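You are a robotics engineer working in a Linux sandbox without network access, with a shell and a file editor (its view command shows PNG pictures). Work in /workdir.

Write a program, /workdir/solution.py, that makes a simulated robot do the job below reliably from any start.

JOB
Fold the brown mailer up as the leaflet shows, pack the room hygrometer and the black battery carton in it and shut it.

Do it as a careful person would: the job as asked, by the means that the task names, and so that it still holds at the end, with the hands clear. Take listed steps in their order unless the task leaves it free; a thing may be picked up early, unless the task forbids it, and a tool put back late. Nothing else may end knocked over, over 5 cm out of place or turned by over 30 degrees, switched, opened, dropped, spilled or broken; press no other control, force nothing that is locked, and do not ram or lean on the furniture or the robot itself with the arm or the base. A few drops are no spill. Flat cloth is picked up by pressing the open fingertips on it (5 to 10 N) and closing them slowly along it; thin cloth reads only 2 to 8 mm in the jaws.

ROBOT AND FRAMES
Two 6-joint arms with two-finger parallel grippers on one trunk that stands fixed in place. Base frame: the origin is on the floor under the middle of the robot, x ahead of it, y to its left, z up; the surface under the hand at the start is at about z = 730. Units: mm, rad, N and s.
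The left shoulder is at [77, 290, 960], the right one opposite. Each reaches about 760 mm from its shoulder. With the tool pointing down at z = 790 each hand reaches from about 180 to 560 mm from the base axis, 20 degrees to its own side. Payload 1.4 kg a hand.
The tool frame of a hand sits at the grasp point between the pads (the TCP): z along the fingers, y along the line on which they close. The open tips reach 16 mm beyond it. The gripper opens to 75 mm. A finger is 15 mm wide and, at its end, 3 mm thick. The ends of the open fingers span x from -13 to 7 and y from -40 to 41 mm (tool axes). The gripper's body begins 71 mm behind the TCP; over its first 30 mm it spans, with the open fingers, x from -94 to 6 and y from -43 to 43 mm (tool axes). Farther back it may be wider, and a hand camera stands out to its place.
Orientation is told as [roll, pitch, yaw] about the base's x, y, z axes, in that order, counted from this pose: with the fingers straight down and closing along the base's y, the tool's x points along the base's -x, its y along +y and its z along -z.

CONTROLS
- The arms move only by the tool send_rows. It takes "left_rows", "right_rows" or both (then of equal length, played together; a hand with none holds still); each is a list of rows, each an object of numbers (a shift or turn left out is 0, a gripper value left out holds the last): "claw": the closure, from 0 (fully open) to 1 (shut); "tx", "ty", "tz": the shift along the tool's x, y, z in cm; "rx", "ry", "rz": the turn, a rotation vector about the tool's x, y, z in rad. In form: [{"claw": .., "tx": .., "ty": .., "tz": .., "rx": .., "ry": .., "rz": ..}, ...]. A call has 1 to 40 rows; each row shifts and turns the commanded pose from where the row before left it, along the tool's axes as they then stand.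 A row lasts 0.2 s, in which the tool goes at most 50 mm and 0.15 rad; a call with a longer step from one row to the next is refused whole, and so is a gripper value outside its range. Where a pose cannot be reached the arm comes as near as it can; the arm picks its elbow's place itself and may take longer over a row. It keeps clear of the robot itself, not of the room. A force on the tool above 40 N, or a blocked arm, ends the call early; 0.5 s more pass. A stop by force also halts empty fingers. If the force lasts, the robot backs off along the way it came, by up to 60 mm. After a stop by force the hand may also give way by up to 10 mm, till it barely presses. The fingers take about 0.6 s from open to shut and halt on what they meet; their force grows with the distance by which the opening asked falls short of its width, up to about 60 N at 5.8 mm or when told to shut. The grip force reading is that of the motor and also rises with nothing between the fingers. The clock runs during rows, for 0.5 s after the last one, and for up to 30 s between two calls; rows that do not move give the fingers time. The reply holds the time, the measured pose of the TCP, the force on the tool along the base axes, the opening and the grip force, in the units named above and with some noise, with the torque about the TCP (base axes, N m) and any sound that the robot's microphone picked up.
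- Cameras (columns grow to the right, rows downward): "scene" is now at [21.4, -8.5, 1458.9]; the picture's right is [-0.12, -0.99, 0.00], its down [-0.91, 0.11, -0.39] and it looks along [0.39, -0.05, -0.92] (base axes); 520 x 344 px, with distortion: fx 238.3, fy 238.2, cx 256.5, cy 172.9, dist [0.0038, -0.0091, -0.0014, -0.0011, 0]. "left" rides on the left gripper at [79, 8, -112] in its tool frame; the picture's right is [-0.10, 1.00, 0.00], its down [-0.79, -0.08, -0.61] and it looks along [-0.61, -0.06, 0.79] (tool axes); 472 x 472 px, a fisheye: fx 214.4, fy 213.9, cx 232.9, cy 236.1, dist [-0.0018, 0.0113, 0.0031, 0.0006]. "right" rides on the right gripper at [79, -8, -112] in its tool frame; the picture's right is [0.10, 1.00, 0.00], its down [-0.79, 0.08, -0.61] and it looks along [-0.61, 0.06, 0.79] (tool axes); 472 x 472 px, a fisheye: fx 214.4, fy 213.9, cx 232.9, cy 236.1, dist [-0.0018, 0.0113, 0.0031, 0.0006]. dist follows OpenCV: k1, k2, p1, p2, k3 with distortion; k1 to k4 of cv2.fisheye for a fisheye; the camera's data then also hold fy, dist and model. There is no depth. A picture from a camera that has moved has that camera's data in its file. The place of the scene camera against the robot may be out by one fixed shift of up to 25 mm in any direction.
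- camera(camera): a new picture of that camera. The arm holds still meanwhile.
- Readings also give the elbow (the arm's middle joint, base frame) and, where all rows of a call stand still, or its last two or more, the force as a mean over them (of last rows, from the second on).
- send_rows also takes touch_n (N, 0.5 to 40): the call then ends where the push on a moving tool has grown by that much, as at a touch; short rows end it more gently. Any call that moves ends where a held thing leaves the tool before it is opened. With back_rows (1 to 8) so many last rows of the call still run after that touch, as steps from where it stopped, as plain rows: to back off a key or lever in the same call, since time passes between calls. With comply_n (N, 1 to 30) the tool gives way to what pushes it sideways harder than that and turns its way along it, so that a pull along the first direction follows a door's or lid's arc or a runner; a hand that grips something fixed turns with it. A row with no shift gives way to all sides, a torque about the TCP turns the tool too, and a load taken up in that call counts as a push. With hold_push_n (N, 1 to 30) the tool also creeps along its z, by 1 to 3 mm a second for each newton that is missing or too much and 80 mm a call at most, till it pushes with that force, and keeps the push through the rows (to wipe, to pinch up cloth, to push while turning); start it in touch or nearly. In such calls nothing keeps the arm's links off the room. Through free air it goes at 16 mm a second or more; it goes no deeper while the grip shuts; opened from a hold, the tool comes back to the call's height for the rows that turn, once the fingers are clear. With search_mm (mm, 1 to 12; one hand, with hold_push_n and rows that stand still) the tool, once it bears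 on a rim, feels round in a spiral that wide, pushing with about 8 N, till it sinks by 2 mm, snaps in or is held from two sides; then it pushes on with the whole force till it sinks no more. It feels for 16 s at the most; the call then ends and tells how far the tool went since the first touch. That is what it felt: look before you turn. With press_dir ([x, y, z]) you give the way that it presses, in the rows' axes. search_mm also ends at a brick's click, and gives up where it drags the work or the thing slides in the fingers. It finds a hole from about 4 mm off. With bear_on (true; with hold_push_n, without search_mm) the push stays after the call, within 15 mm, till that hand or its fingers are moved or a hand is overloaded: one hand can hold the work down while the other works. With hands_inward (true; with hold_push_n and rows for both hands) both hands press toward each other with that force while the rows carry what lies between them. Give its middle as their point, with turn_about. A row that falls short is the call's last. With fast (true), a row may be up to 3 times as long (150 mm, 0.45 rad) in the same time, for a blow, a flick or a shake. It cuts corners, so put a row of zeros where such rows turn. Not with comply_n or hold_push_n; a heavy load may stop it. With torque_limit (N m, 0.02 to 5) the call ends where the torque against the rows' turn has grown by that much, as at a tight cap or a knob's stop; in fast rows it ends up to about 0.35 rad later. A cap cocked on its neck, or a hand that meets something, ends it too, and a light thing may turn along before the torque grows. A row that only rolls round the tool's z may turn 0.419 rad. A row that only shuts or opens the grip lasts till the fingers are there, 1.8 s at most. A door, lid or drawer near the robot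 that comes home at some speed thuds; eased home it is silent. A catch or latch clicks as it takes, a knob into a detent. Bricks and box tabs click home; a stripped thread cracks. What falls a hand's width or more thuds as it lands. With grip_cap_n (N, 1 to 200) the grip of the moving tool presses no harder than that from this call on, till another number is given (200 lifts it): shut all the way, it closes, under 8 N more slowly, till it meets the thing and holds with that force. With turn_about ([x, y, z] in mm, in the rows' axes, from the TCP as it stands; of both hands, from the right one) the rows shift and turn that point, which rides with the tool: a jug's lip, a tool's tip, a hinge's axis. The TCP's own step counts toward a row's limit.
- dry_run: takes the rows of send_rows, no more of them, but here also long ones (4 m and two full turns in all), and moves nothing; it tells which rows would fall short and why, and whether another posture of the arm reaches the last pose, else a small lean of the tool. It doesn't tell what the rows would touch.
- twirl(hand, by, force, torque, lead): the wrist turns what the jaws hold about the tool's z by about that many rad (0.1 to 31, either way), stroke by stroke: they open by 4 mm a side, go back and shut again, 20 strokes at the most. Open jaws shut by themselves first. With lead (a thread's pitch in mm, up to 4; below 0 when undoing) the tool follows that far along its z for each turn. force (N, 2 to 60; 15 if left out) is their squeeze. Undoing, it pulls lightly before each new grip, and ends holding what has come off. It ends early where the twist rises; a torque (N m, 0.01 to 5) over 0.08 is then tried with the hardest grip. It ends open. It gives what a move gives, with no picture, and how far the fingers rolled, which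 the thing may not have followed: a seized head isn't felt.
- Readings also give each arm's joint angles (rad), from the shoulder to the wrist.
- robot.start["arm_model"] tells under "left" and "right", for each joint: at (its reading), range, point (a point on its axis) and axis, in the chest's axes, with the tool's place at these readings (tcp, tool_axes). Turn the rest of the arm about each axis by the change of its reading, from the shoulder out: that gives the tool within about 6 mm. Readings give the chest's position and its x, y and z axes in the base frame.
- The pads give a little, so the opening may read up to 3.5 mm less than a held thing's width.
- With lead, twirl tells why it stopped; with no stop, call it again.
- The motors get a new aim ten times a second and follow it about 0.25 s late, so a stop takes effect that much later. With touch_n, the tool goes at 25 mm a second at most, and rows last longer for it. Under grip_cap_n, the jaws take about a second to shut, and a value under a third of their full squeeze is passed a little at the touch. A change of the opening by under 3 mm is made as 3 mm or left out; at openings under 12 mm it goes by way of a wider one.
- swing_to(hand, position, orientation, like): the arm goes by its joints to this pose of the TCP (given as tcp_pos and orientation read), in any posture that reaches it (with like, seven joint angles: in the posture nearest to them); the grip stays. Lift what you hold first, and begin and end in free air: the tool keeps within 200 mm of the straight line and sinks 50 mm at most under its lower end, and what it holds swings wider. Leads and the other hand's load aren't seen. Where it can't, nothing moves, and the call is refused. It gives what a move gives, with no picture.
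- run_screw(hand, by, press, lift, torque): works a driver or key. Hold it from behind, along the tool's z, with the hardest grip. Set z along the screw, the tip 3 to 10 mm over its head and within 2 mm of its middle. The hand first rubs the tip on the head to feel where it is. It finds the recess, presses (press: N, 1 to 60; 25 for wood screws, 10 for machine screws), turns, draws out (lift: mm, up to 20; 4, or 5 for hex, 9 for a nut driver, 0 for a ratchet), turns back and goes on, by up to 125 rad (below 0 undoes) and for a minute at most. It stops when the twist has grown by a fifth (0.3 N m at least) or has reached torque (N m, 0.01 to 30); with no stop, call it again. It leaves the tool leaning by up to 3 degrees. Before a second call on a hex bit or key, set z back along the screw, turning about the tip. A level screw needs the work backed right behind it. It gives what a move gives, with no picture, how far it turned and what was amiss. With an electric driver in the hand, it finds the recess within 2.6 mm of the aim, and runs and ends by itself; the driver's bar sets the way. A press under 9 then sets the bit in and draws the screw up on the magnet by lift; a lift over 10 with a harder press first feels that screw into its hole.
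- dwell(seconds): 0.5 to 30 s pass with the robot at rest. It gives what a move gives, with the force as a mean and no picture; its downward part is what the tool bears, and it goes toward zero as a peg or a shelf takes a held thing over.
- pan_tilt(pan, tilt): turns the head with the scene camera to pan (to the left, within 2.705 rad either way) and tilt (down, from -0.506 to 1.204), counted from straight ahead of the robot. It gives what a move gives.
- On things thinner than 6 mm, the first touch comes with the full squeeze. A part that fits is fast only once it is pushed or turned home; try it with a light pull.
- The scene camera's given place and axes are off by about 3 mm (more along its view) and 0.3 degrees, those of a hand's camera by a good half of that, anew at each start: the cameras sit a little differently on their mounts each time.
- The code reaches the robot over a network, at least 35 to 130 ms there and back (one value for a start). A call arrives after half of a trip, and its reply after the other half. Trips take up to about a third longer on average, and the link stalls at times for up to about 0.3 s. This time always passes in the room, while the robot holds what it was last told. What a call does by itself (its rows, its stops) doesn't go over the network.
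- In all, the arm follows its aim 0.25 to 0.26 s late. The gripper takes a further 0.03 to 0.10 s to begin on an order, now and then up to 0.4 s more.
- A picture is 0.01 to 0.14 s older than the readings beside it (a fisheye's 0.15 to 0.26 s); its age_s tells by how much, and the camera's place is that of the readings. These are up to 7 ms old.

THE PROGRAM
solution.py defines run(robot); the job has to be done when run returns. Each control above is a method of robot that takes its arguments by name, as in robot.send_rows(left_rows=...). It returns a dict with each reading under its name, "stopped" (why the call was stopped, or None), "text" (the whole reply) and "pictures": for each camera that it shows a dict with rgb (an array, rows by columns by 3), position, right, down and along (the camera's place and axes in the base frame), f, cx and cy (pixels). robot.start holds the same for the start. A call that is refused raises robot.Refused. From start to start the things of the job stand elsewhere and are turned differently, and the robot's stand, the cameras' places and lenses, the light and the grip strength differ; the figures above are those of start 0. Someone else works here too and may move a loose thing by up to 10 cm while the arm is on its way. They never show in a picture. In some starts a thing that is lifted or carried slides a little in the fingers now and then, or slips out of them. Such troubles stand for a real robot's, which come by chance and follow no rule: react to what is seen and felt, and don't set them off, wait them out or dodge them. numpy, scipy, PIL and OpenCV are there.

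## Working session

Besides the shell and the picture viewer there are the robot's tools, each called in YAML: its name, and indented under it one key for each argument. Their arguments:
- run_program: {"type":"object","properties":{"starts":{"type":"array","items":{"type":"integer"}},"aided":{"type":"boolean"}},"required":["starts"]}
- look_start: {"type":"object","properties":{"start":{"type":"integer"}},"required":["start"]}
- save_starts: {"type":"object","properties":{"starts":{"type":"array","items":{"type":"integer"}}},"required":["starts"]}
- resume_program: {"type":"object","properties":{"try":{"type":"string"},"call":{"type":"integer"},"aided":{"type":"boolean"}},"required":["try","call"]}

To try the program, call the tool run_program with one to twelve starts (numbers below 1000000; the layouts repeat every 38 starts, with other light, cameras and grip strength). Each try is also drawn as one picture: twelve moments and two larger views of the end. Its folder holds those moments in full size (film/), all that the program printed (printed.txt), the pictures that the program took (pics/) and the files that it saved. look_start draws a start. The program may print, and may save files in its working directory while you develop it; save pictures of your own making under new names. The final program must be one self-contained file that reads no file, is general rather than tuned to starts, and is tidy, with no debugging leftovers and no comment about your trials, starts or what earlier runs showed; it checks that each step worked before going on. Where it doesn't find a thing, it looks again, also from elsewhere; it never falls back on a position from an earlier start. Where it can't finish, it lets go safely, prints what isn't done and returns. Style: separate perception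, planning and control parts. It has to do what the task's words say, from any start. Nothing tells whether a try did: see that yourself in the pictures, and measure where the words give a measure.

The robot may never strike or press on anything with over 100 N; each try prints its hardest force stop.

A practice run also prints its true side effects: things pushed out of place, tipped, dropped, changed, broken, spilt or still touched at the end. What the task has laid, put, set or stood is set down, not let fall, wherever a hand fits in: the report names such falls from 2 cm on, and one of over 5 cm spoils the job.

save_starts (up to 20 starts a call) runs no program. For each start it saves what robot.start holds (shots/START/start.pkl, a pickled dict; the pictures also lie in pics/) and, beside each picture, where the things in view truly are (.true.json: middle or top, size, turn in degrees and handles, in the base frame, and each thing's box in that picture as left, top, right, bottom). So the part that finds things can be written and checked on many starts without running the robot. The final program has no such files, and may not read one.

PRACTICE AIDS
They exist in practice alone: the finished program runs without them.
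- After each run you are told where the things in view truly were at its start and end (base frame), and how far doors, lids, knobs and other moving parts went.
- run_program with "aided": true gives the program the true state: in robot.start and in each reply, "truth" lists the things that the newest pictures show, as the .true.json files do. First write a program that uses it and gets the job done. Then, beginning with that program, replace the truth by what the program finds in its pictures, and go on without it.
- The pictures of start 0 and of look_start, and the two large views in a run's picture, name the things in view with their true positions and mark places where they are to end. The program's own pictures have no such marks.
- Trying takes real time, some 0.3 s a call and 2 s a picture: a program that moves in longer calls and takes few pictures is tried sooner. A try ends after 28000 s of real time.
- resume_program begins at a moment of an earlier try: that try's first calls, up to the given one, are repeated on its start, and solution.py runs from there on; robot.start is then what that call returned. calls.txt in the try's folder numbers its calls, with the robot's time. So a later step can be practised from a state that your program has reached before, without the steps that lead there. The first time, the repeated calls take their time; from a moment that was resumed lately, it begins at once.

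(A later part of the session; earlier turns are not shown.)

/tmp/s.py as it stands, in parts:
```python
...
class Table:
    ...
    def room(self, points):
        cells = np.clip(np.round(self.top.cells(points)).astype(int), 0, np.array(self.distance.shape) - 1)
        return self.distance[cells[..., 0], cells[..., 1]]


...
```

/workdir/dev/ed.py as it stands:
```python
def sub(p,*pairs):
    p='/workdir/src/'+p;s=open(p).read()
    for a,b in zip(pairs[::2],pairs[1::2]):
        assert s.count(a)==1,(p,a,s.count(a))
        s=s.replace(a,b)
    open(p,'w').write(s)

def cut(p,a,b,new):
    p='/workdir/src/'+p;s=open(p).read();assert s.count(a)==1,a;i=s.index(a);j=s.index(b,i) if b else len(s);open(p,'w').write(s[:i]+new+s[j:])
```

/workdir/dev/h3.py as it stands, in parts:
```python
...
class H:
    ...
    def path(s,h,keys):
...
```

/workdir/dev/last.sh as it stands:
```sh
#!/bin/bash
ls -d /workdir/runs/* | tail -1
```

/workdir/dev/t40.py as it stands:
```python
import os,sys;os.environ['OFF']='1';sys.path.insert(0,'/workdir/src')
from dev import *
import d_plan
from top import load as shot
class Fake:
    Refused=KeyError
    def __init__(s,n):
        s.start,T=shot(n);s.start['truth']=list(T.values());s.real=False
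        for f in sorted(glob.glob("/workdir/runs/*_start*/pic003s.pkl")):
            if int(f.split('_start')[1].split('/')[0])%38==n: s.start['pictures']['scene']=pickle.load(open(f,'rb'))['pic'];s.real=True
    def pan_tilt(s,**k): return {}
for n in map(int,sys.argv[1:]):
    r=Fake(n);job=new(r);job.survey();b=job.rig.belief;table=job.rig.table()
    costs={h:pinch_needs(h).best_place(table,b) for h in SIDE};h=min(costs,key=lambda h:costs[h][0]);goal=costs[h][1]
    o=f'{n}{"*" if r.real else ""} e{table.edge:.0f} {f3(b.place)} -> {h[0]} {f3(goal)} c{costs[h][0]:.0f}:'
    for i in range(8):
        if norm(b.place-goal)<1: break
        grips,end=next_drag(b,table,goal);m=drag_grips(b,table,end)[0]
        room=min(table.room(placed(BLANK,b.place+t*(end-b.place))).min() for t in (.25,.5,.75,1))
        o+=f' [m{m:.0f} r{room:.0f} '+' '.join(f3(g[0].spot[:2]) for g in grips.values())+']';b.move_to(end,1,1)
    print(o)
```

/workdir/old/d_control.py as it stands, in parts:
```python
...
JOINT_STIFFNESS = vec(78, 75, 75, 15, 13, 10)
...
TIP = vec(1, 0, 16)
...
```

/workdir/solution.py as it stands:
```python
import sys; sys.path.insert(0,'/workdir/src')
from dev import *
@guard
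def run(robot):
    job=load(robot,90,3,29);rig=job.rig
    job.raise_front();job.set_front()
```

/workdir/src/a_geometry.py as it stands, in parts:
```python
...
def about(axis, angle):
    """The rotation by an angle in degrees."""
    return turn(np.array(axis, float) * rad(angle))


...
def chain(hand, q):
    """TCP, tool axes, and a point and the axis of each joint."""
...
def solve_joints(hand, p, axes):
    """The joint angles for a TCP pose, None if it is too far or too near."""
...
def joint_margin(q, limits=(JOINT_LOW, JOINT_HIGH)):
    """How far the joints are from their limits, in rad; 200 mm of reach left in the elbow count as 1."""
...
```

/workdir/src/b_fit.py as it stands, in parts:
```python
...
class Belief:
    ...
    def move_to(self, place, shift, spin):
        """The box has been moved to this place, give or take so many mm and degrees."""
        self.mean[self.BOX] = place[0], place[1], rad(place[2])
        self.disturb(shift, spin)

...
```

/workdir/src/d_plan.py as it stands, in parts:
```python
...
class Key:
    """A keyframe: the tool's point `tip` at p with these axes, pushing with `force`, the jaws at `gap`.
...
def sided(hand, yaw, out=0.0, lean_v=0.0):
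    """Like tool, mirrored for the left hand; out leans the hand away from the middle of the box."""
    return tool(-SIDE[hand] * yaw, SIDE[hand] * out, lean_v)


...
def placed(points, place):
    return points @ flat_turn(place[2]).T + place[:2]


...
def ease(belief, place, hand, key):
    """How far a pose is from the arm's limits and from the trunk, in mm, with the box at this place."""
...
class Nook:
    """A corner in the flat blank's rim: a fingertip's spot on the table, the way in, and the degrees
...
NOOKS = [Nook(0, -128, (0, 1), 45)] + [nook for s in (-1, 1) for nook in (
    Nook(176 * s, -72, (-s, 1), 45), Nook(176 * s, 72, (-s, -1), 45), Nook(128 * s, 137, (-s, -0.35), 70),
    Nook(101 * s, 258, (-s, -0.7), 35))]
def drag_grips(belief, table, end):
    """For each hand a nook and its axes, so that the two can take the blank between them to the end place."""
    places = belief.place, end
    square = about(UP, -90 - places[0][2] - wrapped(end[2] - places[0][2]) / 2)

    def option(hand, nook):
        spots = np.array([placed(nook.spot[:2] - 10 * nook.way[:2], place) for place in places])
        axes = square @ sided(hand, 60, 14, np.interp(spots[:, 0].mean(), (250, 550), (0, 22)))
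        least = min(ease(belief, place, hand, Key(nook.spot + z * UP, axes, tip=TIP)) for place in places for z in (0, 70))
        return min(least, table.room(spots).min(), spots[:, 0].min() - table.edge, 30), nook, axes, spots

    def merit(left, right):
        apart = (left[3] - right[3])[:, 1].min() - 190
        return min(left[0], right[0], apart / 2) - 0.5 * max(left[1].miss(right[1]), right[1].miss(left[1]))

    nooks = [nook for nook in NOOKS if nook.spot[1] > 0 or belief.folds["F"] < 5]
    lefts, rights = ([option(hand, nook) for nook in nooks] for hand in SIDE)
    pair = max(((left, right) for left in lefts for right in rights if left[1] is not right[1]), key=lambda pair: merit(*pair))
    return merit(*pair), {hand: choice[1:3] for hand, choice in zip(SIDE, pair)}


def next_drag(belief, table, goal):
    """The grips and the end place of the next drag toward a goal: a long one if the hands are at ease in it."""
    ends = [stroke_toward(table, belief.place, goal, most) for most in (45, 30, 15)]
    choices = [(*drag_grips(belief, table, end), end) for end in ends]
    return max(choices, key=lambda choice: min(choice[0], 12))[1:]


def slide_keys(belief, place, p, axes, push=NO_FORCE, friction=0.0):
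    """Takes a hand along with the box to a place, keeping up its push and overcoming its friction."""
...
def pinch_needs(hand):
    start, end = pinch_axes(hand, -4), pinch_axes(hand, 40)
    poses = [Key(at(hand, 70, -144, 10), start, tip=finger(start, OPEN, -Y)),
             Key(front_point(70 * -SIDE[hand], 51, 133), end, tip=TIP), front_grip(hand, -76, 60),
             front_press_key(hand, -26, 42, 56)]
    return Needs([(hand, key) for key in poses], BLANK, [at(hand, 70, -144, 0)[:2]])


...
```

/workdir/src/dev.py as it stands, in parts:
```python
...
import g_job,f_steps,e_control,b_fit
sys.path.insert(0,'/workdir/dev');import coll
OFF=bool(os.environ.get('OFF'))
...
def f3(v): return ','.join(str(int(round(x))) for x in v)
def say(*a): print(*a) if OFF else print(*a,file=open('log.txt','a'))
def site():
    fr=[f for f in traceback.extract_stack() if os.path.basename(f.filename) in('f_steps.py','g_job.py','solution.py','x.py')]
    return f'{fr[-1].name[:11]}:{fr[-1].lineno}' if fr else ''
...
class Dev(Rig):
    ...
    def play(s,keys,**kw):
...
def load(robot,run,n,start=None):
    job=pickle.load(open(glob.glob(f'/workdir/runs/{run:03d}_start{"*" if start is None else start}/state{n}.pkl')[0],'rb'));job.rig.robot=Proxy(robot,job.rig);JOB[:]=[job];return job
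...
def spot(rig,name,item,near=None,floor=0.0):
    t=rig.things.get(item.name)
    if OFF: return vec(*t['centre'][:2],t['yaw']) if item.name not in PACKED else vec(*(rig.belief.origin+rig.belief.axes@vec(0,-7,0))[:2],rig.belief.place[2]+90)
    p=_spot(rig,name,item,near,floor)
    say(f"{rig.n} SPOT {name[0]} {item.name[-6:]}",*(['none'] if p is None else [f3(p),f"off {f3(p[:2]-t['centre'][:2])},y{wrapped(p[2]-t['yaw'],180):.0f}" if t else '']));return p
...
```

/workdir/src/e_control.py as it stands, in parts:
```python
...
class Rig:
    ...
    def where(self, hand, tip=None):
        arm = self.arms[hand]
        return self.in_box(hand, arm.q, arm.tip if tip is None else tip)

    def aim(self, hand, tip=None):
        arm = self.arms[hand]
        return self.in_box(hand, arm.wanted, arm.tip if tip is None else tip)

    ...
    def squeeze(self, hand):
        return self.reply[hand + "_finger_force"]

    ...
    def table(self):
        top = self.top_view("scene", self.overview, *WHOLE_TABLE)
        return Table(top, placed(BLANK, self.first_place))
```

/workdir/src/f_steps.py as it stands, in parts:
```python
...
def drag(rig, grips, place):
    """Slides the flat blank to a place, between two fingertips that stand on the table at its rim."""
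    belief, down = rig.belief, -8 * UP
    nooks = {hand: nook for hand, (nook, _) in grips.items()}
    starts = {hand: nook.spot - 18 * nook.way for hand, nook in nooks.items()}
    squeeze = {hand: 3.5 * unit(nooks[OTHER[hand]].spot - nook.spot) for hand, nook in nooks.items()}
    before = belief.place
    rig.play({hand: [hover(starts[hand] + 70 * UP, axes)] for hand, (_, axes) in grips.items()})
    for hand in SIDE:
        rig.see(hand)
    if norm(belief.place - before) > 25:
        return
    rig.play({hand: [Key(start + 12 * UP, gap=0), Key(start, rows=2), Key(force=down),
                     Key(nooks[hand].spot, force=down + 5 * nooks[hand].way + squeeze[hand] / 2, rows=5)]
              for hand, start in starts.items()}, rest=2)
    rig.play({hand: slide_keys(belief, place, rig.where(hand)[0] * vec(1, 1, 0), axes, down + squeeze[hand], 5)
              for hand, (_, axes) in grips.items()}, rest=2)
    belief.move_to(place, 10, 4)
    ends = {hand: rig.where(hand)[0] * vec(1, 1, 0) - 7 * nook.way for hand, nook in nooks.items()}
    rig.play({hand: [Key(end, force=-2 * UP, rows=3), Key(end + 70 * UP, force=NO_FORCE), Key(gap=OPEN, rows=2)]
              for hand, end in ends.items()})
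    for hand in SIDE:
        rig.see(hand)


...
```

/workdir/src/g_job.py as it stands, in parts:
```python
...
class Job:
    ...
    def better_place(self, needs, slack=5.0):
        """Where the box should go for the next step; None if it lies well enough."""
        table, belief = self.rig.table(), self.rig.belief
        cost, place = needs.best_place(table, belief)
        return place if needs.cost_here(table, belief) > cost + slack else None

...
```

```bash
cd /workdir; sed 's/ r-*[0-9]*,-*[0-9]*,-*[0-9]*//g; s/g0.[0-9]*//g; s/  */ /g' $(sh dev/last.sh)/log.txt | cut -c1-150
```

```text
 raise_front:56 place 310,120,-120 cost 0+14 here 269,124,-63 23+200 edge 108
 raise_front:56 place 330,-60,-75 cost 7+9 here 269,124,-63 0+408 edge 108
 better_plac:20 place 310,120,-120 cost 0+14 here 269,124,-63 23+200 edge 108
4 drag:97 l -147,141,68 e-2,-2,-2 F2,2,-1 g75 r 140,135,65 e-5,-8,-5 F1,-7,0 g75 box-5,8,1,y-1 
5 LOOK l q0.64 c0 n124 tip -142,133,68 box-1,3,1,y-0 
6 LOOK r q0.54 c1 n107 tip 150,128,55 box0,3,1,y-0 
7 drag:102 l -140,135,1 e-12,-2,1 F-10,2,9 r 135,134,-3 e7,-3,-3 F7,5,8 box0,3,1,y-0 
8 drag:105 l -40,130,-1 e-77,-35,-1 F-15,-1,16 r 216,-19,-2 e-14,12,-2 F-1,6,4 box21,-24,2,y-17 
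9 drag:109 l -178,58,72 e-2,-1,2 F1,0,-2 g75 r 126,133,69 e2,-1,-1 F0,-1,-2 g75 box-16,-12,2,y26 
10 LOOK l q0.13 BAD c5 n120 tip -178,58,72 box-16,-12,2,y26 
10 LOOK l q0.13 BAD c4 n112 tip -178,58,72 box-16,-12,2,y26 
11 LOOK s q0.68 c5 n111 at 253,98,-82 box-2,3,2,y0 
11 LOOK l q0.63 c1 n129 tip -115,135,72 box-1,1,2,y0 
12 LOOK r q0.56 c1 n131 tip 195,71,70 box2,3,2,y0 
 better_plac:20 place 310,120,-120 cost 0+11 here 252,101,-82 40+203 edge 108
13 drag:97 l -145,142,69 e1,-1,-1 F0,3,0 g75 r 144,141,67 e0,-2,-2 F2,-4,0 g75 box2,3,2,y0 
14 LOOK l q0.59 c1 n120 tip -145,142,70 box2,3,2,y0 
15 LOOK r q0.56 c2 n117 tip 144,141,70 box2,3,2,y0 
16 drag:102 l -141,136,2 e-13,-1,2 F-9,3,11 r 140,136,-1 e12,-1,-1 F10,-2,10 box2,3,2,y0 
17 drag:105 l -106,167,-1 e-67,-87,-1 F-13,-8,18 r 170,94,2 e-13,12,2 F0,6,4 box-11,19,2,y-11 
18 drag:109 l -148,27,70 e-1,-2,0 F0,-1,-2 g75 r 131,142,68 e2,2,-2 F0,0,-3 g75 box25,-34,2,y27 
19 LOOK l q0.09 BAD c4 n137 tip -148,27,70 box25,-34,2,y27 
19 LOOK l q0.10 BAD c2 n131 tip -148,27,70 box25,-34,2,y27 
20 LOOK s q0.19 BAD c1 n124 at 310,120,-120 box25,-34,2,y27 
20 LOOK s q0.65 c1 n119 s-51,-53,-21,-56,-52 at 266,115,-93 box0,2,2,y0 
20 LOOK l q0.63 c1 n123 tip -128,135,70 box-1,2,2,y0 
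21 LOOK r q0.55 c1 n127 tip 174,113,66 box0,3,2,y0 
 better_plac:20 place 310,120,-120 cost 0+11 here 265,115,-93 5+206 edge 108
22 drag:97 l -144,141,68 e1,-2,-2 F0,2,-1 g75 r 116,268,68 e0,-1,-2 F3,-4,0 g75 box0,3,2,y0 
23 LOOK l q0.63 c0 n119 tip -143,141,69 box0,3,2,y0 
24 LOOK r q0.58 c2 n103 tip 117,267,70 box1,2,2,y0 
25 drag:102 l -138,137,2 e-10,0,2 F-9,2,9 r 110,259,-2 e9,1,-2 F10,0,12 box1,2,2,y0 
26 drag:105 l -129,144,-1 e-61,-84,-1 F-16,-14,20 r 181,226,-1 e-28,1,-1 F-5,5,5 box1,2,2,y0 
27 drag:109 l -163,36,70 e-2,-1,0 F1,0,-2 g75 r 92,251,69 e1,0,-1 F1,0,-2 g75 box25,-34,2,y27 
28 LOOK l q0.16 BAD c6 n123 tip -163,36,70 box25,-34,2,y27 
28 LOOK l q0.17 BAD c3 n125 tip -163,36,70 box25,-34,2,y27 
29 LOOK s q0.67 c6 n135 at 266,115,-93 box0,2,2,y0 
29 LOOK l q0.63 c0 n120 tip -137,149,70 box0,3,2,y0 
30 LOOK r q0.59 c1 n89 tip 190,226,68 box1,2,2,y0 
 better_plac:20 place 310,120,-120 cost 0+12 here 266,116,-93 5+206 edge 108
31 drag:97 l -144,142,68 e1,-1,-2 F0,3,0 g75 r 116,268,66 e1,-1,-4 F3,-5,0 g75 box1,2,2,y0 
32 LOOK l q0.63 c0 n119 tip -145,142,69 box0,2,2,y0 
33 LOOK r q0.57 c2 n106 tip 118,270,67 box1,2,2,y0 
34 drag:102 l -141,138,2 e-13,1,2 F-9,2,9 r 112,263,-1 e11,5,-1 F9,3,10 box1,2,2,y0 
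35 drag:105 l -130,146,-1 e-60,-84,-1 F-15,-13,20 r 185,228,-1 e-27,1,-1 F-5,4,5 box1,2,2,y0 
36 drag:109 l -167,37,70 e-4,-1,0 F-1,1,-2 g75 r 93,256,70 e-1,0,0 F-1,1,-1 g75 box25,-34,2,y27 
37 LOOK l q0.15 BAD c5 n123 tip -167,37,70 box25,-34,2,y27 
37 LOOK l q0.16 BAD c3 n128 tip -167,37,70 box25,-34,2,y27 
38 LOOK s q0.67 c6 n137 at 266,115,-93 box0,2,2,y0 
38 LOOK l q0.63 c0 n118 tip -139,151,69 box0,2,2,y0 
39 LOOK r q0.60 c1 n90 tip 191,228,70 box0,1,2,y0 
 better_plac:20 place 310,120,-120 cost 0+12 here 267,115,-93 5+206 edge 108
40 drag:97 l -145,141,69 e0,-1,-1 F0,3,-1 g75 r 117,267,68 e2,-1,-2 F4,-4,0 g75 box0,1,2,y0 
41 LOOK l q0.63 c0 n119 tip -146,142,69 box0,1,2,y0 
42 LOOK r q0.57 c2 n103 tip 119,269,69 box0,1,2,y0 
43 drag:102 l -142,138,2 e-14,1,2 F-9,2,8 r 112,262,-1 e11,4,-1 F9,2,10 box0,1,2,y0 
44 drag:105 l -130,146,-1 e-59,-84,-1 F-16,-14,21 r 183,228,-1 e-29,2,-1 F-6,4,5 box0,1,2,y0 
45 drag:109 l -165,36,70 e-2,-2,0 F1,-1,-2 g75 r 92,256,71 e1,1,1 F-1,0,-1 g75 box25,-34,2,y27 
46 LOOK l q0.16 BAD c6 n123 tip -165,36,70 box25,-34,2,y27 
46 LOOK l q0.15 BAD c5 n118 tip -165,36,70 box25,-34,2,y27 
47 LOOK s q0.68 c6 n136 at 267,115,-93 box0,1,2,y0 
47 LOOK l q0.61 c0 n123 tip -137,150,69 box0,1,2,y0 
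48 LOOK r q0.61 c0 n89 tip 190,228,71 box0,1,2,y0 
 better_plac:20 place 310,120,-120 cost 0+12 here 267,116,-93 5+205 edge 108
49 drag:97 l -145,141,69 e0,-2,-1 F0,3,0 g75 r 117,269,69 e1,0,-1 F4,-3,1 g75 box0,1,2,y0 
50 LOOK l q0.63 c1 n119 tip -147,142,69 box0,1,2,y0 
51 LOOK r q0.57 c1 n102 tip 117,270,70 box0,1,2,y0 
52 drag:102 l -140,137,2 e-12,0,2 F-9,1,9 r 114,260,-1 e13,2,-1 F11,1,11 box0,1,2,y0 
53 drag:105 l -130,145,-1 e-59,-84,-1 F-16,-13,19 r 185,225,-1 e-27,2,-1 F-6,4,4 box0,1,2,y0 
54 drag:109 l -162,34,69 e0,-3,-1 F0,0,-2 g75 r 94,255,71 e0,1,1 F0,1,-1 g75 box25,-34,2,y27 
55 LOOK l q0.15 BAD c7 n119 tip -162,34,69 box25,-34,2,y27 
55 LOOK l q0.15 BAD c6 n118 tip -162,34,69 box25,-34,2,y27 
56 LOOK s q0.67 c6 n135 at 267,115,-93 box0,1,2,y0 
56 LOOK l q0.60 c0 n122 tip -136,146,69 box0,1,2,y0 
57 LOOK r q0.59 c0 n90 tip 192,226,71 box0,1,2,y0 
 better_plac:20 place 310,120,-120 cost 0+12 here 267,115,-93 5+206 edge 108
58 drag:97 l -144,141,68 e1,-2,-2 F0,3,-1 g75 r 116,268,69 e1,-1,-1 F3,-4,0 g75 box0,1,2,y0 
59 LOOK l q0.63 c0 n119 tip -145,142,68 box0,1,2,y0 
60 LOOK r q0.56 c1 n103 tip 117,269,70 box0,1,2,y0 
61 drag:102 l -141,137,2 e-13,0,2 F-10,2,9 r 111,262,-1 e10,4,-1 F8,3,9 box0,1,2,y0 
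62 drag:105 l -131,145,-1 e-59,-84,-1 F-15,-13,19 r 184,227,0 e-26,0,0 F-5,4,4 box0,1,2,y0 
63 drag:109 l -163,37,70 e0,-1,0 F1,2,-2 g75 r 93,254,70 e0,0,0 F-1,1,-2 g75 box25,-34,2,y27 
64 LOOK l q0.14 BAD c7 n117 tip -163,37,70 box25,-34,2,y27 
64 LOOK l q0.15 BAD c3 n122 tip -163,37,70 box25,-34,2,y27 
65 LOOK s q0.67 c6 n136 at 267,115,-93 box0,1,2,y0 
65 LOOK l q0.60 c0 n123 tip -136,148,70 box0,1,2,y0 
66 LOOK r q0.60 c0 n91 tip 190,226,70 box0,1,2,y0 
 better_plac:20 place 310,120,-120 cost 0+12 here 267,115,-93 5+206 edge 108
67 drag:97 l -144,142,68 e1,-1,-2 F0,3,-1 g75 r 117,267,68 e1,-2,-2 F4,-6,-1 g75 box0,1,2,y0 
68 LOOK l q0.62 c0 n119 tip -145,142,68 box0,1,2,y0 
69 LOOK r q0.57 c1 n103 tip 118,267,69 box0,1,2,y0 
70 drag:102 l -141,136,2 e-13,-1,2 F-9,2,9 r 112,261,-1 e11,3,-1 F10,0,10 box0,1,2,y0 
71 drag:105 l -133,143,-2 e-61,-85,-2 F-15,-13,20 r 184,226,0 e-27,1,0 F-5,3,4 box0,1,2,y0 
72 drag:109 l -165,31,70 e-1,-4,0 F0,-1,-2 g75 r 93,256,71 e-1,2,1 F-1,1,-1 g75 box25,-34,2,y27 
73 LOOK l q0.14 BAD c7 n119 tip -165,31,70 box25,-34,2,y27 
73 LOOK l q0.15 BAD c3 n123 tip -165,31,70 box25,-34,2,y27 
74 LOOK s q0.67 c6 n137 at 267,115,-93 box0,1,2,y0 
74 LOOK l q0.60 c0 n122 tip -140,145,69 box0,1,2,y0 
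75 LOOK r q0.60 c0 n90 tip 190,228,70 box0,1,2,y0 
76 lay_out:39 r 595,34,241 e1,-1,1 F1,2,0 g75 box0,1,2,y0 [mb nut -415,179,7,y3] 
== mark 76 pinch_front 267,115,-93 t163
77 pinch_front:133 l -55,-77,46 e15,67,16 F0,2,0 g75 box0,1,2,y0 CLEAR -26,500,14 ["left hand out of reach, approached as far as the arm can: row 6 (r
EXC Trouble('a pose was out of reach') ['run:6', 'raise_front:60', 'pinch_front:133', 'approach:259', 'move:189', 'play:171']
```

```bash
cd /workdir; cat > /tmp/c.py <<'EOF'
import os,sys;os.environ['OFF']='1';sys.path.insert(0,'/workdir/src')
from dev import *
np.set_printoptions(precision=2,suppress=True)
box=about(UP,-90)
def C(hand,x,y,yaw,out,lv):
    R=box@sided(hand,yaw,out,lv);p=vec(x,y,730)-R@TIP;q=solve_joints(hand,p,R)
    if q is None: return None
    P,A,pts,ax=chain(hand,q);J=np.cross(ax,P+A@TIP-pts).T
    c=J@np.diag(1/JOINT_STIFFNESS/1000)@J.T
    return c,joint_margin(q)
for x,y in ((300,250),(410,248),(520,200),(410,100)):
  for yaw,out,lv in ((60,14,12),(60,14,0),(60,0,0),(60,0,-10),(0,0,0),(0,0,10),(90,0,0),(90,-10,0),(90,10,0)):
    r=C('left',x,y,yaw,out,lv)
    if r: c,m=r;print(x,y,(yaw,out,lv),'Czz %.2f'%c[2,2],'c_x,c_y',c[2,:2]/c[2,2],'Cxx,yy',np.diag(c)[:2],'m%.2f'%m)
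EOF
python3 /tmp/c.py
```

```text
300 250 (60, 14, 12) Czz 1.07 c_x,c_y [ 2.1  -0.44] Cxx,yy [8.26 3.63] m0.43
300 250 (60, 14, 0) Czz 0.90 c_x,c_y [ 1.19 -0.37] Cxx,yy [8.23 3.57] m0.66
300 250 (60, 0, 0) Czz 0.96 c_x,c_y [0.89 0.16] Cxx,yy [7.61 3.9 ] m0.72
300 250 (60, 0, -10) Czz 1.17 c_x,c_y [-0.02  0.26] Cxx,yy [7.31 3.77] m0.91
300 250 (0, 0, 0) Czz 0.95 c_x,c_y [ 0.56 -0.21] Cxx,yy [7.81 3.66] m0.78
300 250 (0, 0, 10) Czz 0.90 c_x,c_y [ 1.65 -0.36] Cxx,yy [8.07 3.71] m0.58
300 250 (90, 0, 0) Czz 0.98 c_x,c_y [1.28 0.14] Cxx,yy [7.54 4.04] m0.64
300 250 (90, -10, 0) Czz 1.19 c_x,c_y [0.77 0.45] Cxx,yy [6.73 4.14] m0.72
300 250 (90, 10, 0) Czz 0.91 c_x,c_y [ 1.66 -0.23] Cxx,yy [8.16 3.79] m0.58
410 248 (60, 14, 12) Czz 2.07 c_x,c_y [ 1.34 -0.21] Cxx,yy [8.01 4.36] m0.91
410 248 (60, 14, 0) Czz 1.88 c_x,c_y [ 0.84 -0.18] Cxx,yy [7.83 4.34] m0.80
410 248 (60, 0, 0) Czz 1.94 c_x,c_y [0.74 0.06] Cxx,yy [7.41 4.46] m0.75
410 248 (60, 0, -10) Czz 2.12 c_x,c_y [0.25 0.11] Cxx,yy [6.94 4.39] m0.54
410 248 (0, 0, 0) Czz 1.92 c_x,c_y [ 0.56 -0.12] Cxx,yy [7.37 4.41] m0.67
410 248 (0, 0, 10) Czz 1.90 c_x,c_y [ 1.07 -0.17] Cxx,yy [7.75 4.44] m0.90
410 248 (90, 0, 0) Czz 1.98 c_x,c_y [0.94 0.06] Cxx,yy [7.49 4.49] m0.76
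410 248 (90, -10, 0) Czz 2.16 c_x,c_y [0.74 0.2 ] Cxx,yy [6.83 4.4 ] m0.78
410 248 (90, 10, 0) Czz 1.91 c_x,c_y [ 1.08 -0.1 ] Cxx,yy [7.93 4.44] m0.67
520 200 (60, 14, 12) Czz 3.61 c_x,c_y [ 0.9 -0.2] Cxx,yy [7.35 5.6 ] m0.49
520 200 (60, 14, 0) Czz 3.37 c_x,c_y [ 0.6  -0.17] Cxx,yy [7.01 5.55] m0.23
520 200 (60, 0, 0) Czz 3.41 c_x,c_y [ 0.53 -0.02] Cxx,yy [6.55 5.63] m0.16
520 200 (0, 0, 0) Czz 3.38 c_x,c_y [ 0.42 -0.12] Cxx,yy [6.4  5.62] m0.09
520 200 (0, 0, 10) Czz 3.40 c_x,c_y [ 0.72 -0.16] Cxx,yy [6.99 5.67] m0.31
520 200 (90, 0, 0) Czz 3.47 c_x,c_y [ 0.65 -0.02] Cxx,yy [6.74 5.65] m0.26
520 200 (90, -10, 0) Czz 3.65 c_x,c_y [0.55 0.07] Cxx,yy [6.1  5.48] m0.18
520 200 (90, 10, 0) Czz 3.41 c_x,c_y [ 0.73 -0.12] Cxx,yy [7.17 5.66] m0.31
410 100 (60, 14, 12) Czz 2.70 c_x,c_y [ 1.01 -0.57] Cxx,yy [7.04 5.5 ] m0.85
410 100 (60, 14, 0) Czz 2.47 c_x,c_y [ 0.7  -0.47] Cxx,yy [7.12 5.22] m0.61
410 100 (60, 0, 0) Czz 2.49 c_x,c_y [ 0.53 -0.2 ] Cxx,yy [6.46 5.51] m0.45
410 100 (60, 0, -10) Czz 2.67 c_x,c_y [ 0.2  -0.09] Cxx,yy [6.17 5.22] m0.27
410 100 (0, 0, 0) Czz 2.49 c_x,c_y [ 0.45 -0.35] Cxx,yy [6.7  5.26] m0.45
410 100 (0, 0, 10) Czz 2.48 c_x,c_y [ 0.79 -0.47] Cxx,yy [6.92 5.51] m0.65
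410 100 (90, 0, 0) Czz 2.52 c_x,c_y [ 0.67 -0.22] Cxx,yy [6.41 5.66] m0.53
410 100 (90, -10, 0) Czz 2.72 c_x,c_y [ 0.5  -0.02] Cxx,yy [5.79 5.49] m0.40
410 100 (90, 10, 0) Czz 2.48 c_x,c_y [ 0.82 -0.42] Cxx,yy [6.95 5.57] m0.65
```

```bash
cd /workdir; cat > /tmp/e4.py <<'EOF'
import sys; sys.path.insert(0,'/workdir/dev')
from ed import sub, cut
cut('d_plan.py','    def option(hand, nook):','    def merit(','''    def option(hand, nook):
        spots, choices = np.array([placed(nook.spot[:2] - 10 * nook.way[:2], place) for place in places]), []
        for lean in (-10, -2, 6, 14):
            axes = square @ sided(hand, 45, 4, lean)
            least = min(ease(belief, place, hand, Key(nook.spot + z * UP, axes, tip=TIP)) for place in places for z in (0, 70))
            merit = min(least, table.room(spots).min(), spots[:, 0].min() - table.edge, 30) - 0.5 * (lean + 10)
            choices.append((merit, nook, axes, spots))
        return max(choices, key=lambda choice: choice[0])

''')
sub('d_plan.py','''so that the two can take the blank between them to the end place."""''','''so that the two can take the blank between them to the end place.
    Fingers that point away from the robot would dig in as they go."""''')
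sub('f_steps.py','belief, down = rig.belief, -8 * UP','belief, down = rig.belief, -5 * UP')
EOF
python3 /tmp/e4.py; python3 dev/t40.py 2 5 9 12 16 24 27 29 33 | grep -v place; cat > solution.py <<'EOF'
import sys; sys.path.insert(0,'/workdir/src')
from dev import *
@guard
def run(robot):
    job=load(robot,90,3,29);rig=job.rig
    for i in range(3):
        place=job.better_place(pinch_needs('left'))
        if place is None: break
        g,end=next_drag(rig.belief,rig.table(),place);say('DRAG',f3(end));drag(rig,g,end)
EOF
```

```text
2* e208 386,-88,-110 -> r 380,-80,-95 c1: [m30 r20 -176,-72 176,72]
5* e208 383,107,-93 -> l 380,100,-85 c1: [m30 r38 -176,72 176,-72]
9* e256 417,10,-63 -> l 430,0,-70 c3: [m30 r32 -176,72 176,-72]
12* e121 281,-85,-64 -> r 320,-120,-65 c13: [m25 r14 -176,72 176,72]
16* e193 425,52,-199 -> r 390,20,-100 c6: [m14 r24 0,-128 128,137] [m24 r26 0,-128 176,72] [m30 r24 -176,-72 176,72]
24* e208 359,28,-87 -> l 370,20,-85 c1: [m30 r48 -176,72 176,-72]
27* e184 376,4,-113 -> r 380,-20,-115 c3: [m30 r8 -176,-72 176,72]
29* e113 273,132,-64 -> l 310,120,-120 c20: [m17 r17 -176,72 176,72] [m25 r16 -176,72 176,72]
33* e192 316,45,-85 -> l 360,100,-90 c2: [m30 r20 -176,72 176,-72]
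```

resume_program:
  try: "090_start29"
  call: 3
  aided: true

```text
start 29: the program ran to its end; ended at 54 s after 24 calls; force stops 0; side effects: none; picture: runs/093_start29/film.png
truly, at the start (base frame, mm): brown mailer middle [273.0, 132.0, 731.0], turned -64.0 degrees; room hygrometer middle [280.0, 402.0, 740.0], turned -145.0 degrees; brown mailer inside top [276.0, 134.0, 733.0], turned -64.0 degrees; black battery carton middle [270.0, -261.0, 738.0], turned -8.0 degrees; brown mailer right front ear middle [246.0, -32.0, 731.0], turned to -0.0 degrees (shut 90.0, open 0.0); brown mailer right outer wall middle [335.0, 7.0, 731.0], turned to 0.0 degrees (shut 90.0, open 0.0); brown mailer right wall top middle [351.0, -24.0, 731.0], turned to 0.0 degrees (shut 90.0, open 0.0); brown mailer right inner wall middle [366.0, -55.0, 731.0], turned to 0.0 degrees (shut 90.0, open 0.0); brown mailer front wall middle [185.0, 88.0, 731.0], turned to 0.0 degrees (shut 90.0, open 0.0); brown mailer left back ear middle [299.0, 296.0, 731.0], turned to 0.0 degrees (shut 90.0, open 0.0); brown mailer right back ear middle [419.0, 55.0, 731.0], turned to 0.0 degrees (shut 90.0, open 0.0); brown mailer left wall top middle [195.0, 289.0, 731.0], turned to 0.0 degrees (shut 90.0, open 0.0); brown mailer left outer wall middle [210.0, 257.0, 731.0], turned to 0.0 degrees (shut 90.0, open 0.0); brown mailer left lid wing middle [394.0, 327.0, 731.0], turned to 0.0 degrees (shut 90.0, open 0.0); brown mailer left inner wall middle [179.0, 319.0, 731.0], turned to 0.0 degrees (shut 90.0, open 0.0); brown mailer back wall middle [360.0, 176.0, 731.0], turned to -0.0 degrees (shut 90.0, open 0.0)
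truly, at the end (base frame, mm): brown mailer middle [346.0, 115.0, 732.0], turned -125.0 degrees; room hygrometer middle [286.0, 404.0, 740.0], turned -137.0 degrees; brown mailer inside top [349.0, 113.0, 733.0], turned -125.0 degrees; black battery carton middle [270.0, -261.0, 738.0], turned -8.0 degrees; brown mailer right back ear middle [349.0, -51.0, 732.0], turned to 0.0 degrees (shut 90.0, open 0.0); brown mailer left front ear middle [342.0, 281.0, 732.0], turned to 0.0 degrees (shut 90.0, open 0.0); brown mailer right wall top middle [247.0, -29.0, 732.0], turned to 0.0 degrees (shut 90.0, open 0.0); brown mailer left wall top middle [445.0, 259.0, 732.0], turned to 0.0 degrees (shut 90.0, open 0.0); brown mailer right inner wall middle [227.0, -57.0, 732.0], turned to 0.0 degrees (shut 90.0, open 0.0); brown mailer right outer wall middle [266.0, 0.0, 732.0], turned to 0.2 degrees (shut 90.0, open 0.0); brown mailer left inner wall middle [464.0, 288.0, 732.0], turned to 0.0 degrees (shut 90.0, open 0.0); brown mailer left outer wall middle [425.0, 231.0, 732.0], turned to 0.0 degrees (shut 90.0, open 0.0); brown mailer right lid wing middle [439.0, -95.0, 732.0], turned to 0.1 degrees (shut 90.0, open 0.0); brown mailer right front ear middle [190.0, 59.0, 732.0], turned to 0.0 degrees (shut 90.0, open 0.0); brown mailer back wall middle [427.0, 60.0, 732.0], turned to -0.0 degrees (shut 90.0, open 0.0); brown mailer left back ear middle [502.0, 172.0, 732.0], turned to 0.2 degrees (shut 90.0, open 0.0)
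truly, parts that move: brown mailer right front ear turns from 90 (shut) to 0 (open) degrees: -0 at the start, -0 to -0 on the way, 0 at the end; brown mailer right outer wall turns from 90 (shut) to 0 (open) degrees: 0 at the start, 0 to 0.2 on the way, 0.2 at the end; brown mailer right wall top turns from 90 (shut) to 0 (open) degrees: 0 at the start, 0 to 0 on the way, 0 at the end; brown mailer right inner wall turns from 90 (shut) to 0 (open) degrees: 0 at the start, 0 to 0 on the way, 0 at the end; brown mailer front wall turns from 90 (shut) to 0 (open) degrees: 0 at the start, 0 to 0 on the way, 0 at the end; brown mailer left back ear turns from 90 (shut) to 0 (open) degrees: 0 at the start, 0 to 1.4 on the way, 0.2 at the end; brown mailer right back ear turns from 90 (shut) to 0 (open) degrees: 0 at the start, 0 to 0.4 on the way, 0 at the end; brown mailer left wall top turns from 90 (shut) to 0 (open) degrees: 0 at the start, 0 to 0 on the way, 0 at the end
```

```bash
cd /workdir; sed 's/ r-*[0-9]*,-*[0-9]*,-*[0-9]*//g; s/g0.[0-9]*//g; s/  */ /g' $(sh dev/last.sh)/log.txt | cut -c1-150
```

```text
 better_plac:20 place 310,120,-120 cost 0+14 here 269,124,-63 23+200 edge 108
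DRAG 291,62,-93
4 drag:97 l -190,83,69 e-1,-2,-1 F1,0,1 g75 r 183,79,66 e-6,-6,-4 F1,-5,0 g75 box-5,8,1,y-1 
5 LOOK l q0.62 c0 n83 tip -184,79,69 box-1,5,1,y-0 
6 LOOK r q0.54 c1 n118 tip 193,73,57 box1,5,1,y-0 
7 drag:102 l -178,76,1 e-2,4,1 F-5,6,4 r 164,66,-5 e-12,-6,-5 F2,7,4 box-2,3,2,y-0 
8 drag:105 l -40,145,0 e5,1,0 F-6,-3,4 r 244,-48,-4 e-2,-12,-4 F0,4,4 box65,-7,2,y-33 [ometer -237,138,10,y-73] 
9 drag:109 l -178,84,71 e0,-1,1 F1,0,-3 g75 r 175,58,69 e1,-1,-1 F-1,-1,-2 g75 box-6,0,2,y-4 
10 LOOK l q0.60 c1 n107 tip -174,76,68 box1,2,2,y-0 
11 LOOK r q0.53 c1 n146 tip 176,75,66 box0,5,2,y-0 
 better_plac:20 place 310,120,-120 cost 0+11 here 286,69,-97 0+130 edge 108
DRAG 310,120,-120
12 drag:97 l -190,85,70 e-1,0,-1 F-1,-4,1 g75 r 190,83,69 e1,-2,-2 F2,-3,0 g75 box0,5,2,y-0 
13 LOOK l q0.60 c0 n145 tip -191,85,70 box0,5,2,y-0 
14 LOOK r q0.50 c2 n93 tip 190,82,71 box0,5,2,y-0 
15 drag:102 l -164,51,0 e12,-21,0 F-2,1,1 r 172,70,-3 e-4,-2,-3 F2,4,2 box8,-4,2,y3 
16 drag:105 l -181,135,-4 e4,6,-4 F-1,-6,3 r 129,1,-1 e-3,-13,-1 F1,3,2 box-51,7,2,y-22 
17 drag:109 l -167,61,72 e0,-2,2 F0,-1,-2 g75 r 181,61,68 e2,-1,-2 F-1,1,-3 g75 box6,-9,2,y1 
18 LOOK l q0.61 c1 n137 tip -175,76,71 box-2,3,2,y-0 
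19 LOOK r q0.51 c2 n84 tip 177,73,68 box0,5,2,y0 
 better_plac:20 place 310,120,-120 cost 0+12 here 295,121,-119 0+70 edge 108
DRAG 310,120,-120
20 drag:97 l -188,-86,68 e1,-1,-2 F-2,2,-1 g75 r 189,83,68 e1,-1,-2 F-1,0,-2 g75 box0,5,2,y0 
21 LOOK l q0.61 c1 n87 tip -187,-86,67 box0,5,2,y0 
22 LOOK r q0.56 c1 n70 tip 189,82,68 box0,4,2,y0 
23 drag:102 l -171,-63,-3 e5,9,-3 F-3,-5,4 r 171,65,-3 e-5,-7,-3 F7,2,4 box0,9,2,y-1 
24 drag:105 l -195,-12,-3 e-17,36,-3 F-2,-4,1 r 157,92,-3 e-9,16,-3 F6,-1,3 box-20,46,1,y-6 
25 drag:109 l -193,-33,70 e0,0,0 F0,2,-2 g75 r 168,85,70 e0,-1,0 F-1,0,-1 g75 box-14,34,2,y-5 
26 LOOK l q0.64 c6 n103 tip -174,-75,70 box-1,7,2,y-0 
27 LOOK r q0.57 c1 n80 tip 176,72,70 box-1,5,2,y-0 
END 27 rfe=0 ro=0 rt=0 ri=0 F=0 lbe=0 rbe=0 lt=0 lo=0 lw=0 li=0 B=-0 rw=0 lfe=0
```

```bash
cd /workdir; cat > /tmp/e5.py <<'EOF'
import sys; sys.path.insert(0,'/workdir/dev')
from ed import sub, cut
cut('f_steps.py','    rig.play({hand: [Key(start + 12 * UP, gap=0)','    belief.move_to(place, 10, 4)','''    rig.play({hand: [Key(start + 12 * UP, gap=0), Key(start, rows=2), Key(force=down)] for hand, start in starts.items()}, rest=2)
    spots = {hand: nook.spot + rig.where(hand)[0][2] * UP for hand, nook in nooks.items()}
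    rig.play({hand: [Key(spots[hand], force=down + squeeze[hand] + 1.5 * nook.way, rows=5),
                     *slide_keys(belief, place, spots[hand], axes, down + squeeze[hand], 2.5)]
              for hand, (nook, axes) in grips.items()}, rest=2)
    goals = {hand: rig.aim(hand)[0] for hand in SIDE}
    for _ in range(3):
        lags = {hand: (goal - rig.where(hand)[0]) * vec(1, 1, 0) for hand, goal in goals.items()}
        if max(map(norm, lags.values())) > 6:
            rig.play({hand: [Key(rig.aim(hand)[0] + lag, pace=8)] for hand, lag in lags.items()}, rest=2)
''')
sub('f_steps.py','belief, down = rig.belief, -5 * UP','belief, down = rig.belief, -6 * UP','squeeze = {hand: 3.5 * unit','squeeze = {hand: 3 * unit','nook.spot - 18 * nook.way','nook.spot - 20 * nook.way')
sub('d_plan.py','Nook(176 * s, -72, (-s, 1), 45), Nook(176 * s, 72, (-s, -1), 45)','Nook(174 * s, -70, (-s, 1), 45), Nook(174 * s, 70, (-s, -1), 45)')
EOF
python3 /tmp/e5.py
```

```text
(no output)
```

resume_program:
  try: "090_start29"
  call: 3
  aided: true

```text
start 29: the program ran to its end; ended at 22 s after 6 calls; force stops 0; side effects: pk box right back ear is still touched; pk box left back ear is still touched; picture: runs/094_start29/film.png
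truly, at the start (base frame, mm): brown mailer middle [273.0, 132.0, 731.0], turned -64.0 degrees; room hygrometer middle [280.0, 402.0, 740.0], turned -145.0 degrees; brown mailer inside top [276.0, 134.0, 733.0], turned -64.0 degrees; black battery carton middle [270.0, -261.0, 738.0], turned -8.0 degrees; brown mailer right front ear middle [246.0, -32.0, 731.0], turned to -0.0 degrees (shut 90.0, open 0.0); brown mailer right outer wall middle [335.0, 7.0, 731.0], turned to 0.0 degrees (shut 90.0, open 0.0); brown mailer right wall top middle [351.0, -24.0, 731.0], turned to 0.0 degrees (shut 90.0, open 0.0); brown mailer right inner wall middle [366.0, -55.0, 731.0], turned to 0.0 degrees (shut 90.0, open 0.0); brown mailer front wall middle [185.0, 88.0, 731.0], turned to 0.0 degrees (shut 90.0, open 0.0); brown mailer left back ear middle [299.0, 296.0, 731.0], turned to 0.0 degrees (shut 90.0, open 0.0); brown mailer right back ear middle [419.0, 55.0, 731.0], turned to 0.0 degrees (shut 90.0, open 0.0); brown mailer left wall top middle [195.0, 289.0, 731.0], turned to 0.0 degrees (shut 90.0, open 0.0); brown mailer left outer wall middle [210.0, 257.0, 731.0], turned to 0.0 degrees (shut 90.0, open 0.0); brown mailer left lid wing middle [394.0, 327.0, 731.0], turned to 0.0 degrees (shut 90.0, open 0.0); brown mailer left inner wall middle [179.0, 319.0, 731.0], turned to 0.0 degrees (shut 90.0, open 0.0); brown mailer back wall middle [360.0, 176.0, 731.0], turned to -0.0 degrees (shut 90.0, open 0.0)
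truly, at the end (base frame, mm): brown mailer middle [273.0, 84.0, 732.0], turned -103.0 degrees; room hygrometer middle [280.0, 402.0, 740.0], turned -145.0 degrees; brown mailer inside top [276.0, 83.0, 733.0], turned -103.0 degrees; black battery carton middle [270.0, -261.0, 738.0], turned -8.0 degrees; brown mailer left back ear middle [397.0, 194.0, 732.0], turned to 0.0 degrees (shut 90.0, open 0.0); brown mailer right back ear middle [337.0, -69.0, 732.0], turned to 0.6 degrees (shut 90.0, open 0.0); brown mailer right wall top middle [234.0, -87.0, 732.0], turned to 0.0 degrees (shut 90.0, open 0.0); brown mailer left wall top middle [311.0, 255.0, 732.0], turned to 0.0 degrees (shut 90.0, open 0.0); brown mailer right outer wall middle [242.0, -53.0, 732.0], turned to 0.0 degrees (shut 90.0, open 0.0); brown mailer right inner wall middle [226.0, -120.0, 732.0], turned to 0.0 degrees (shut 90.0, open 0.0); brown mailer left outer wall middle [303.0, 221.0, 732.0], turned to -0.0 degrees (shut 90.0, open 0.0); brown mailer left inner wall middle [319.0, 288.0, 732.0], turned to 0.0 degrees (shut 90.0, open 0.0); brown mailer left lid wing middle [490.0, 158.0, 732.0], turned to 0.0 degrees (shut 90.0, open 0.0); brown mailer right lid wing middle [437.0, -77.0, 732.0], turned to 0.0 degrees (shut 90.0, open 0.0); brown mailer right front ear middle [148.0, -26.0, 732.0], turned to 0.0 degrees (shut 90.0, open 0.0); brown mailer back wall middle [368.0, 62.0, 732.0], turned to -0.0 degrees (shut 90.0, open 0.0)
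truly, parts that move: brown mailer right front ear turns from 90 (shut) to 0 (open) degrees: -0 at the start, -0 to -0 on the way, 0 at the end; brown mailer right outer wall turns from 90 (shut) to 0 (open) degrees: 0 at the start, 0 to 0 on the way, 0 at the end; brown mailer right wall top turns from 90 (shut) to 0 (open) degrees: 0 at the start, 0 to 0 on the way, 0 at the end; brown mailer right inner wall turns from 90 (shut) to 0 (open) degrees: 0 at the start, 0 to 0 on the way, 0 at the end; brown mailer front wall turns from 90 (shut) to 0 (open) degrees: 0 at the start, 0 to 0 on the way, 0 at the end; brown mailer left back ear turns from 90 (shut) to 0 (open) degrees: 0 at the start, 0 to 0 on the way, 0 at the end; brown mailer right back ear turns from 90 (shut) to 0 (open) degrees: 0 at the start, 0 to 0.7 on the way, 0.6 at the end; brown mailer left wall top turns from 90 (shut) to 0 (open) degrees: 0 at the start, 0 to 0 on the way, 0 at the end
```

```bash
cd /workdir; sed 's/ r-*[0-9]*,-*[0-9]*,-*[0-9]*//g; s/g0.[0-9]*//g; s/  */ /g' $(sh dev/last.sh)/log.txt | cut -c1-150
```

```text
 better_plac:20 place 310,120,-120 cost 0+14 here 269,124,-63 23+200 edge 108
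DRAG 262,81,-108
4 drag:97 l -189,82,68 e-1,-2,-2 F1,0,1 g75 r 182,80,65 e-6,-4,-5 F1,-6,0 g75 box-5,8,1,y-1 
5 LOOK l q0.58 c0 n90 tip -183,78,69 box-1,6,1,y-0 
6 LOOK r q0.55 c1 n96 tip 196,72,61 box2,4,1,y-1 
7 drag:102 l -188,82,1 e0,-2,1 F0,1,10 r 189,80,-3 e0,-5,-3 F1,0,9 box2,4,1,y-1 
8 drag:104 l -58,137,1 e-27,-6,0 F-9,0,5 r 215,-71,0 e0,32,3 F4,6,6 box40,-22,2,y-36 
9 drag:111 l -43,145,1 e-39,-4,0 F-9,0,3 r 216,-80,0 e1,56,3 F3,3,4 box44,-19,2,y-40 CLEAR -8,103,52 ["right hand out of reach, approached as far as t
EXC Trouble('a pose was out of reach') ['run:9', 'drag:111', 'play:171']
```

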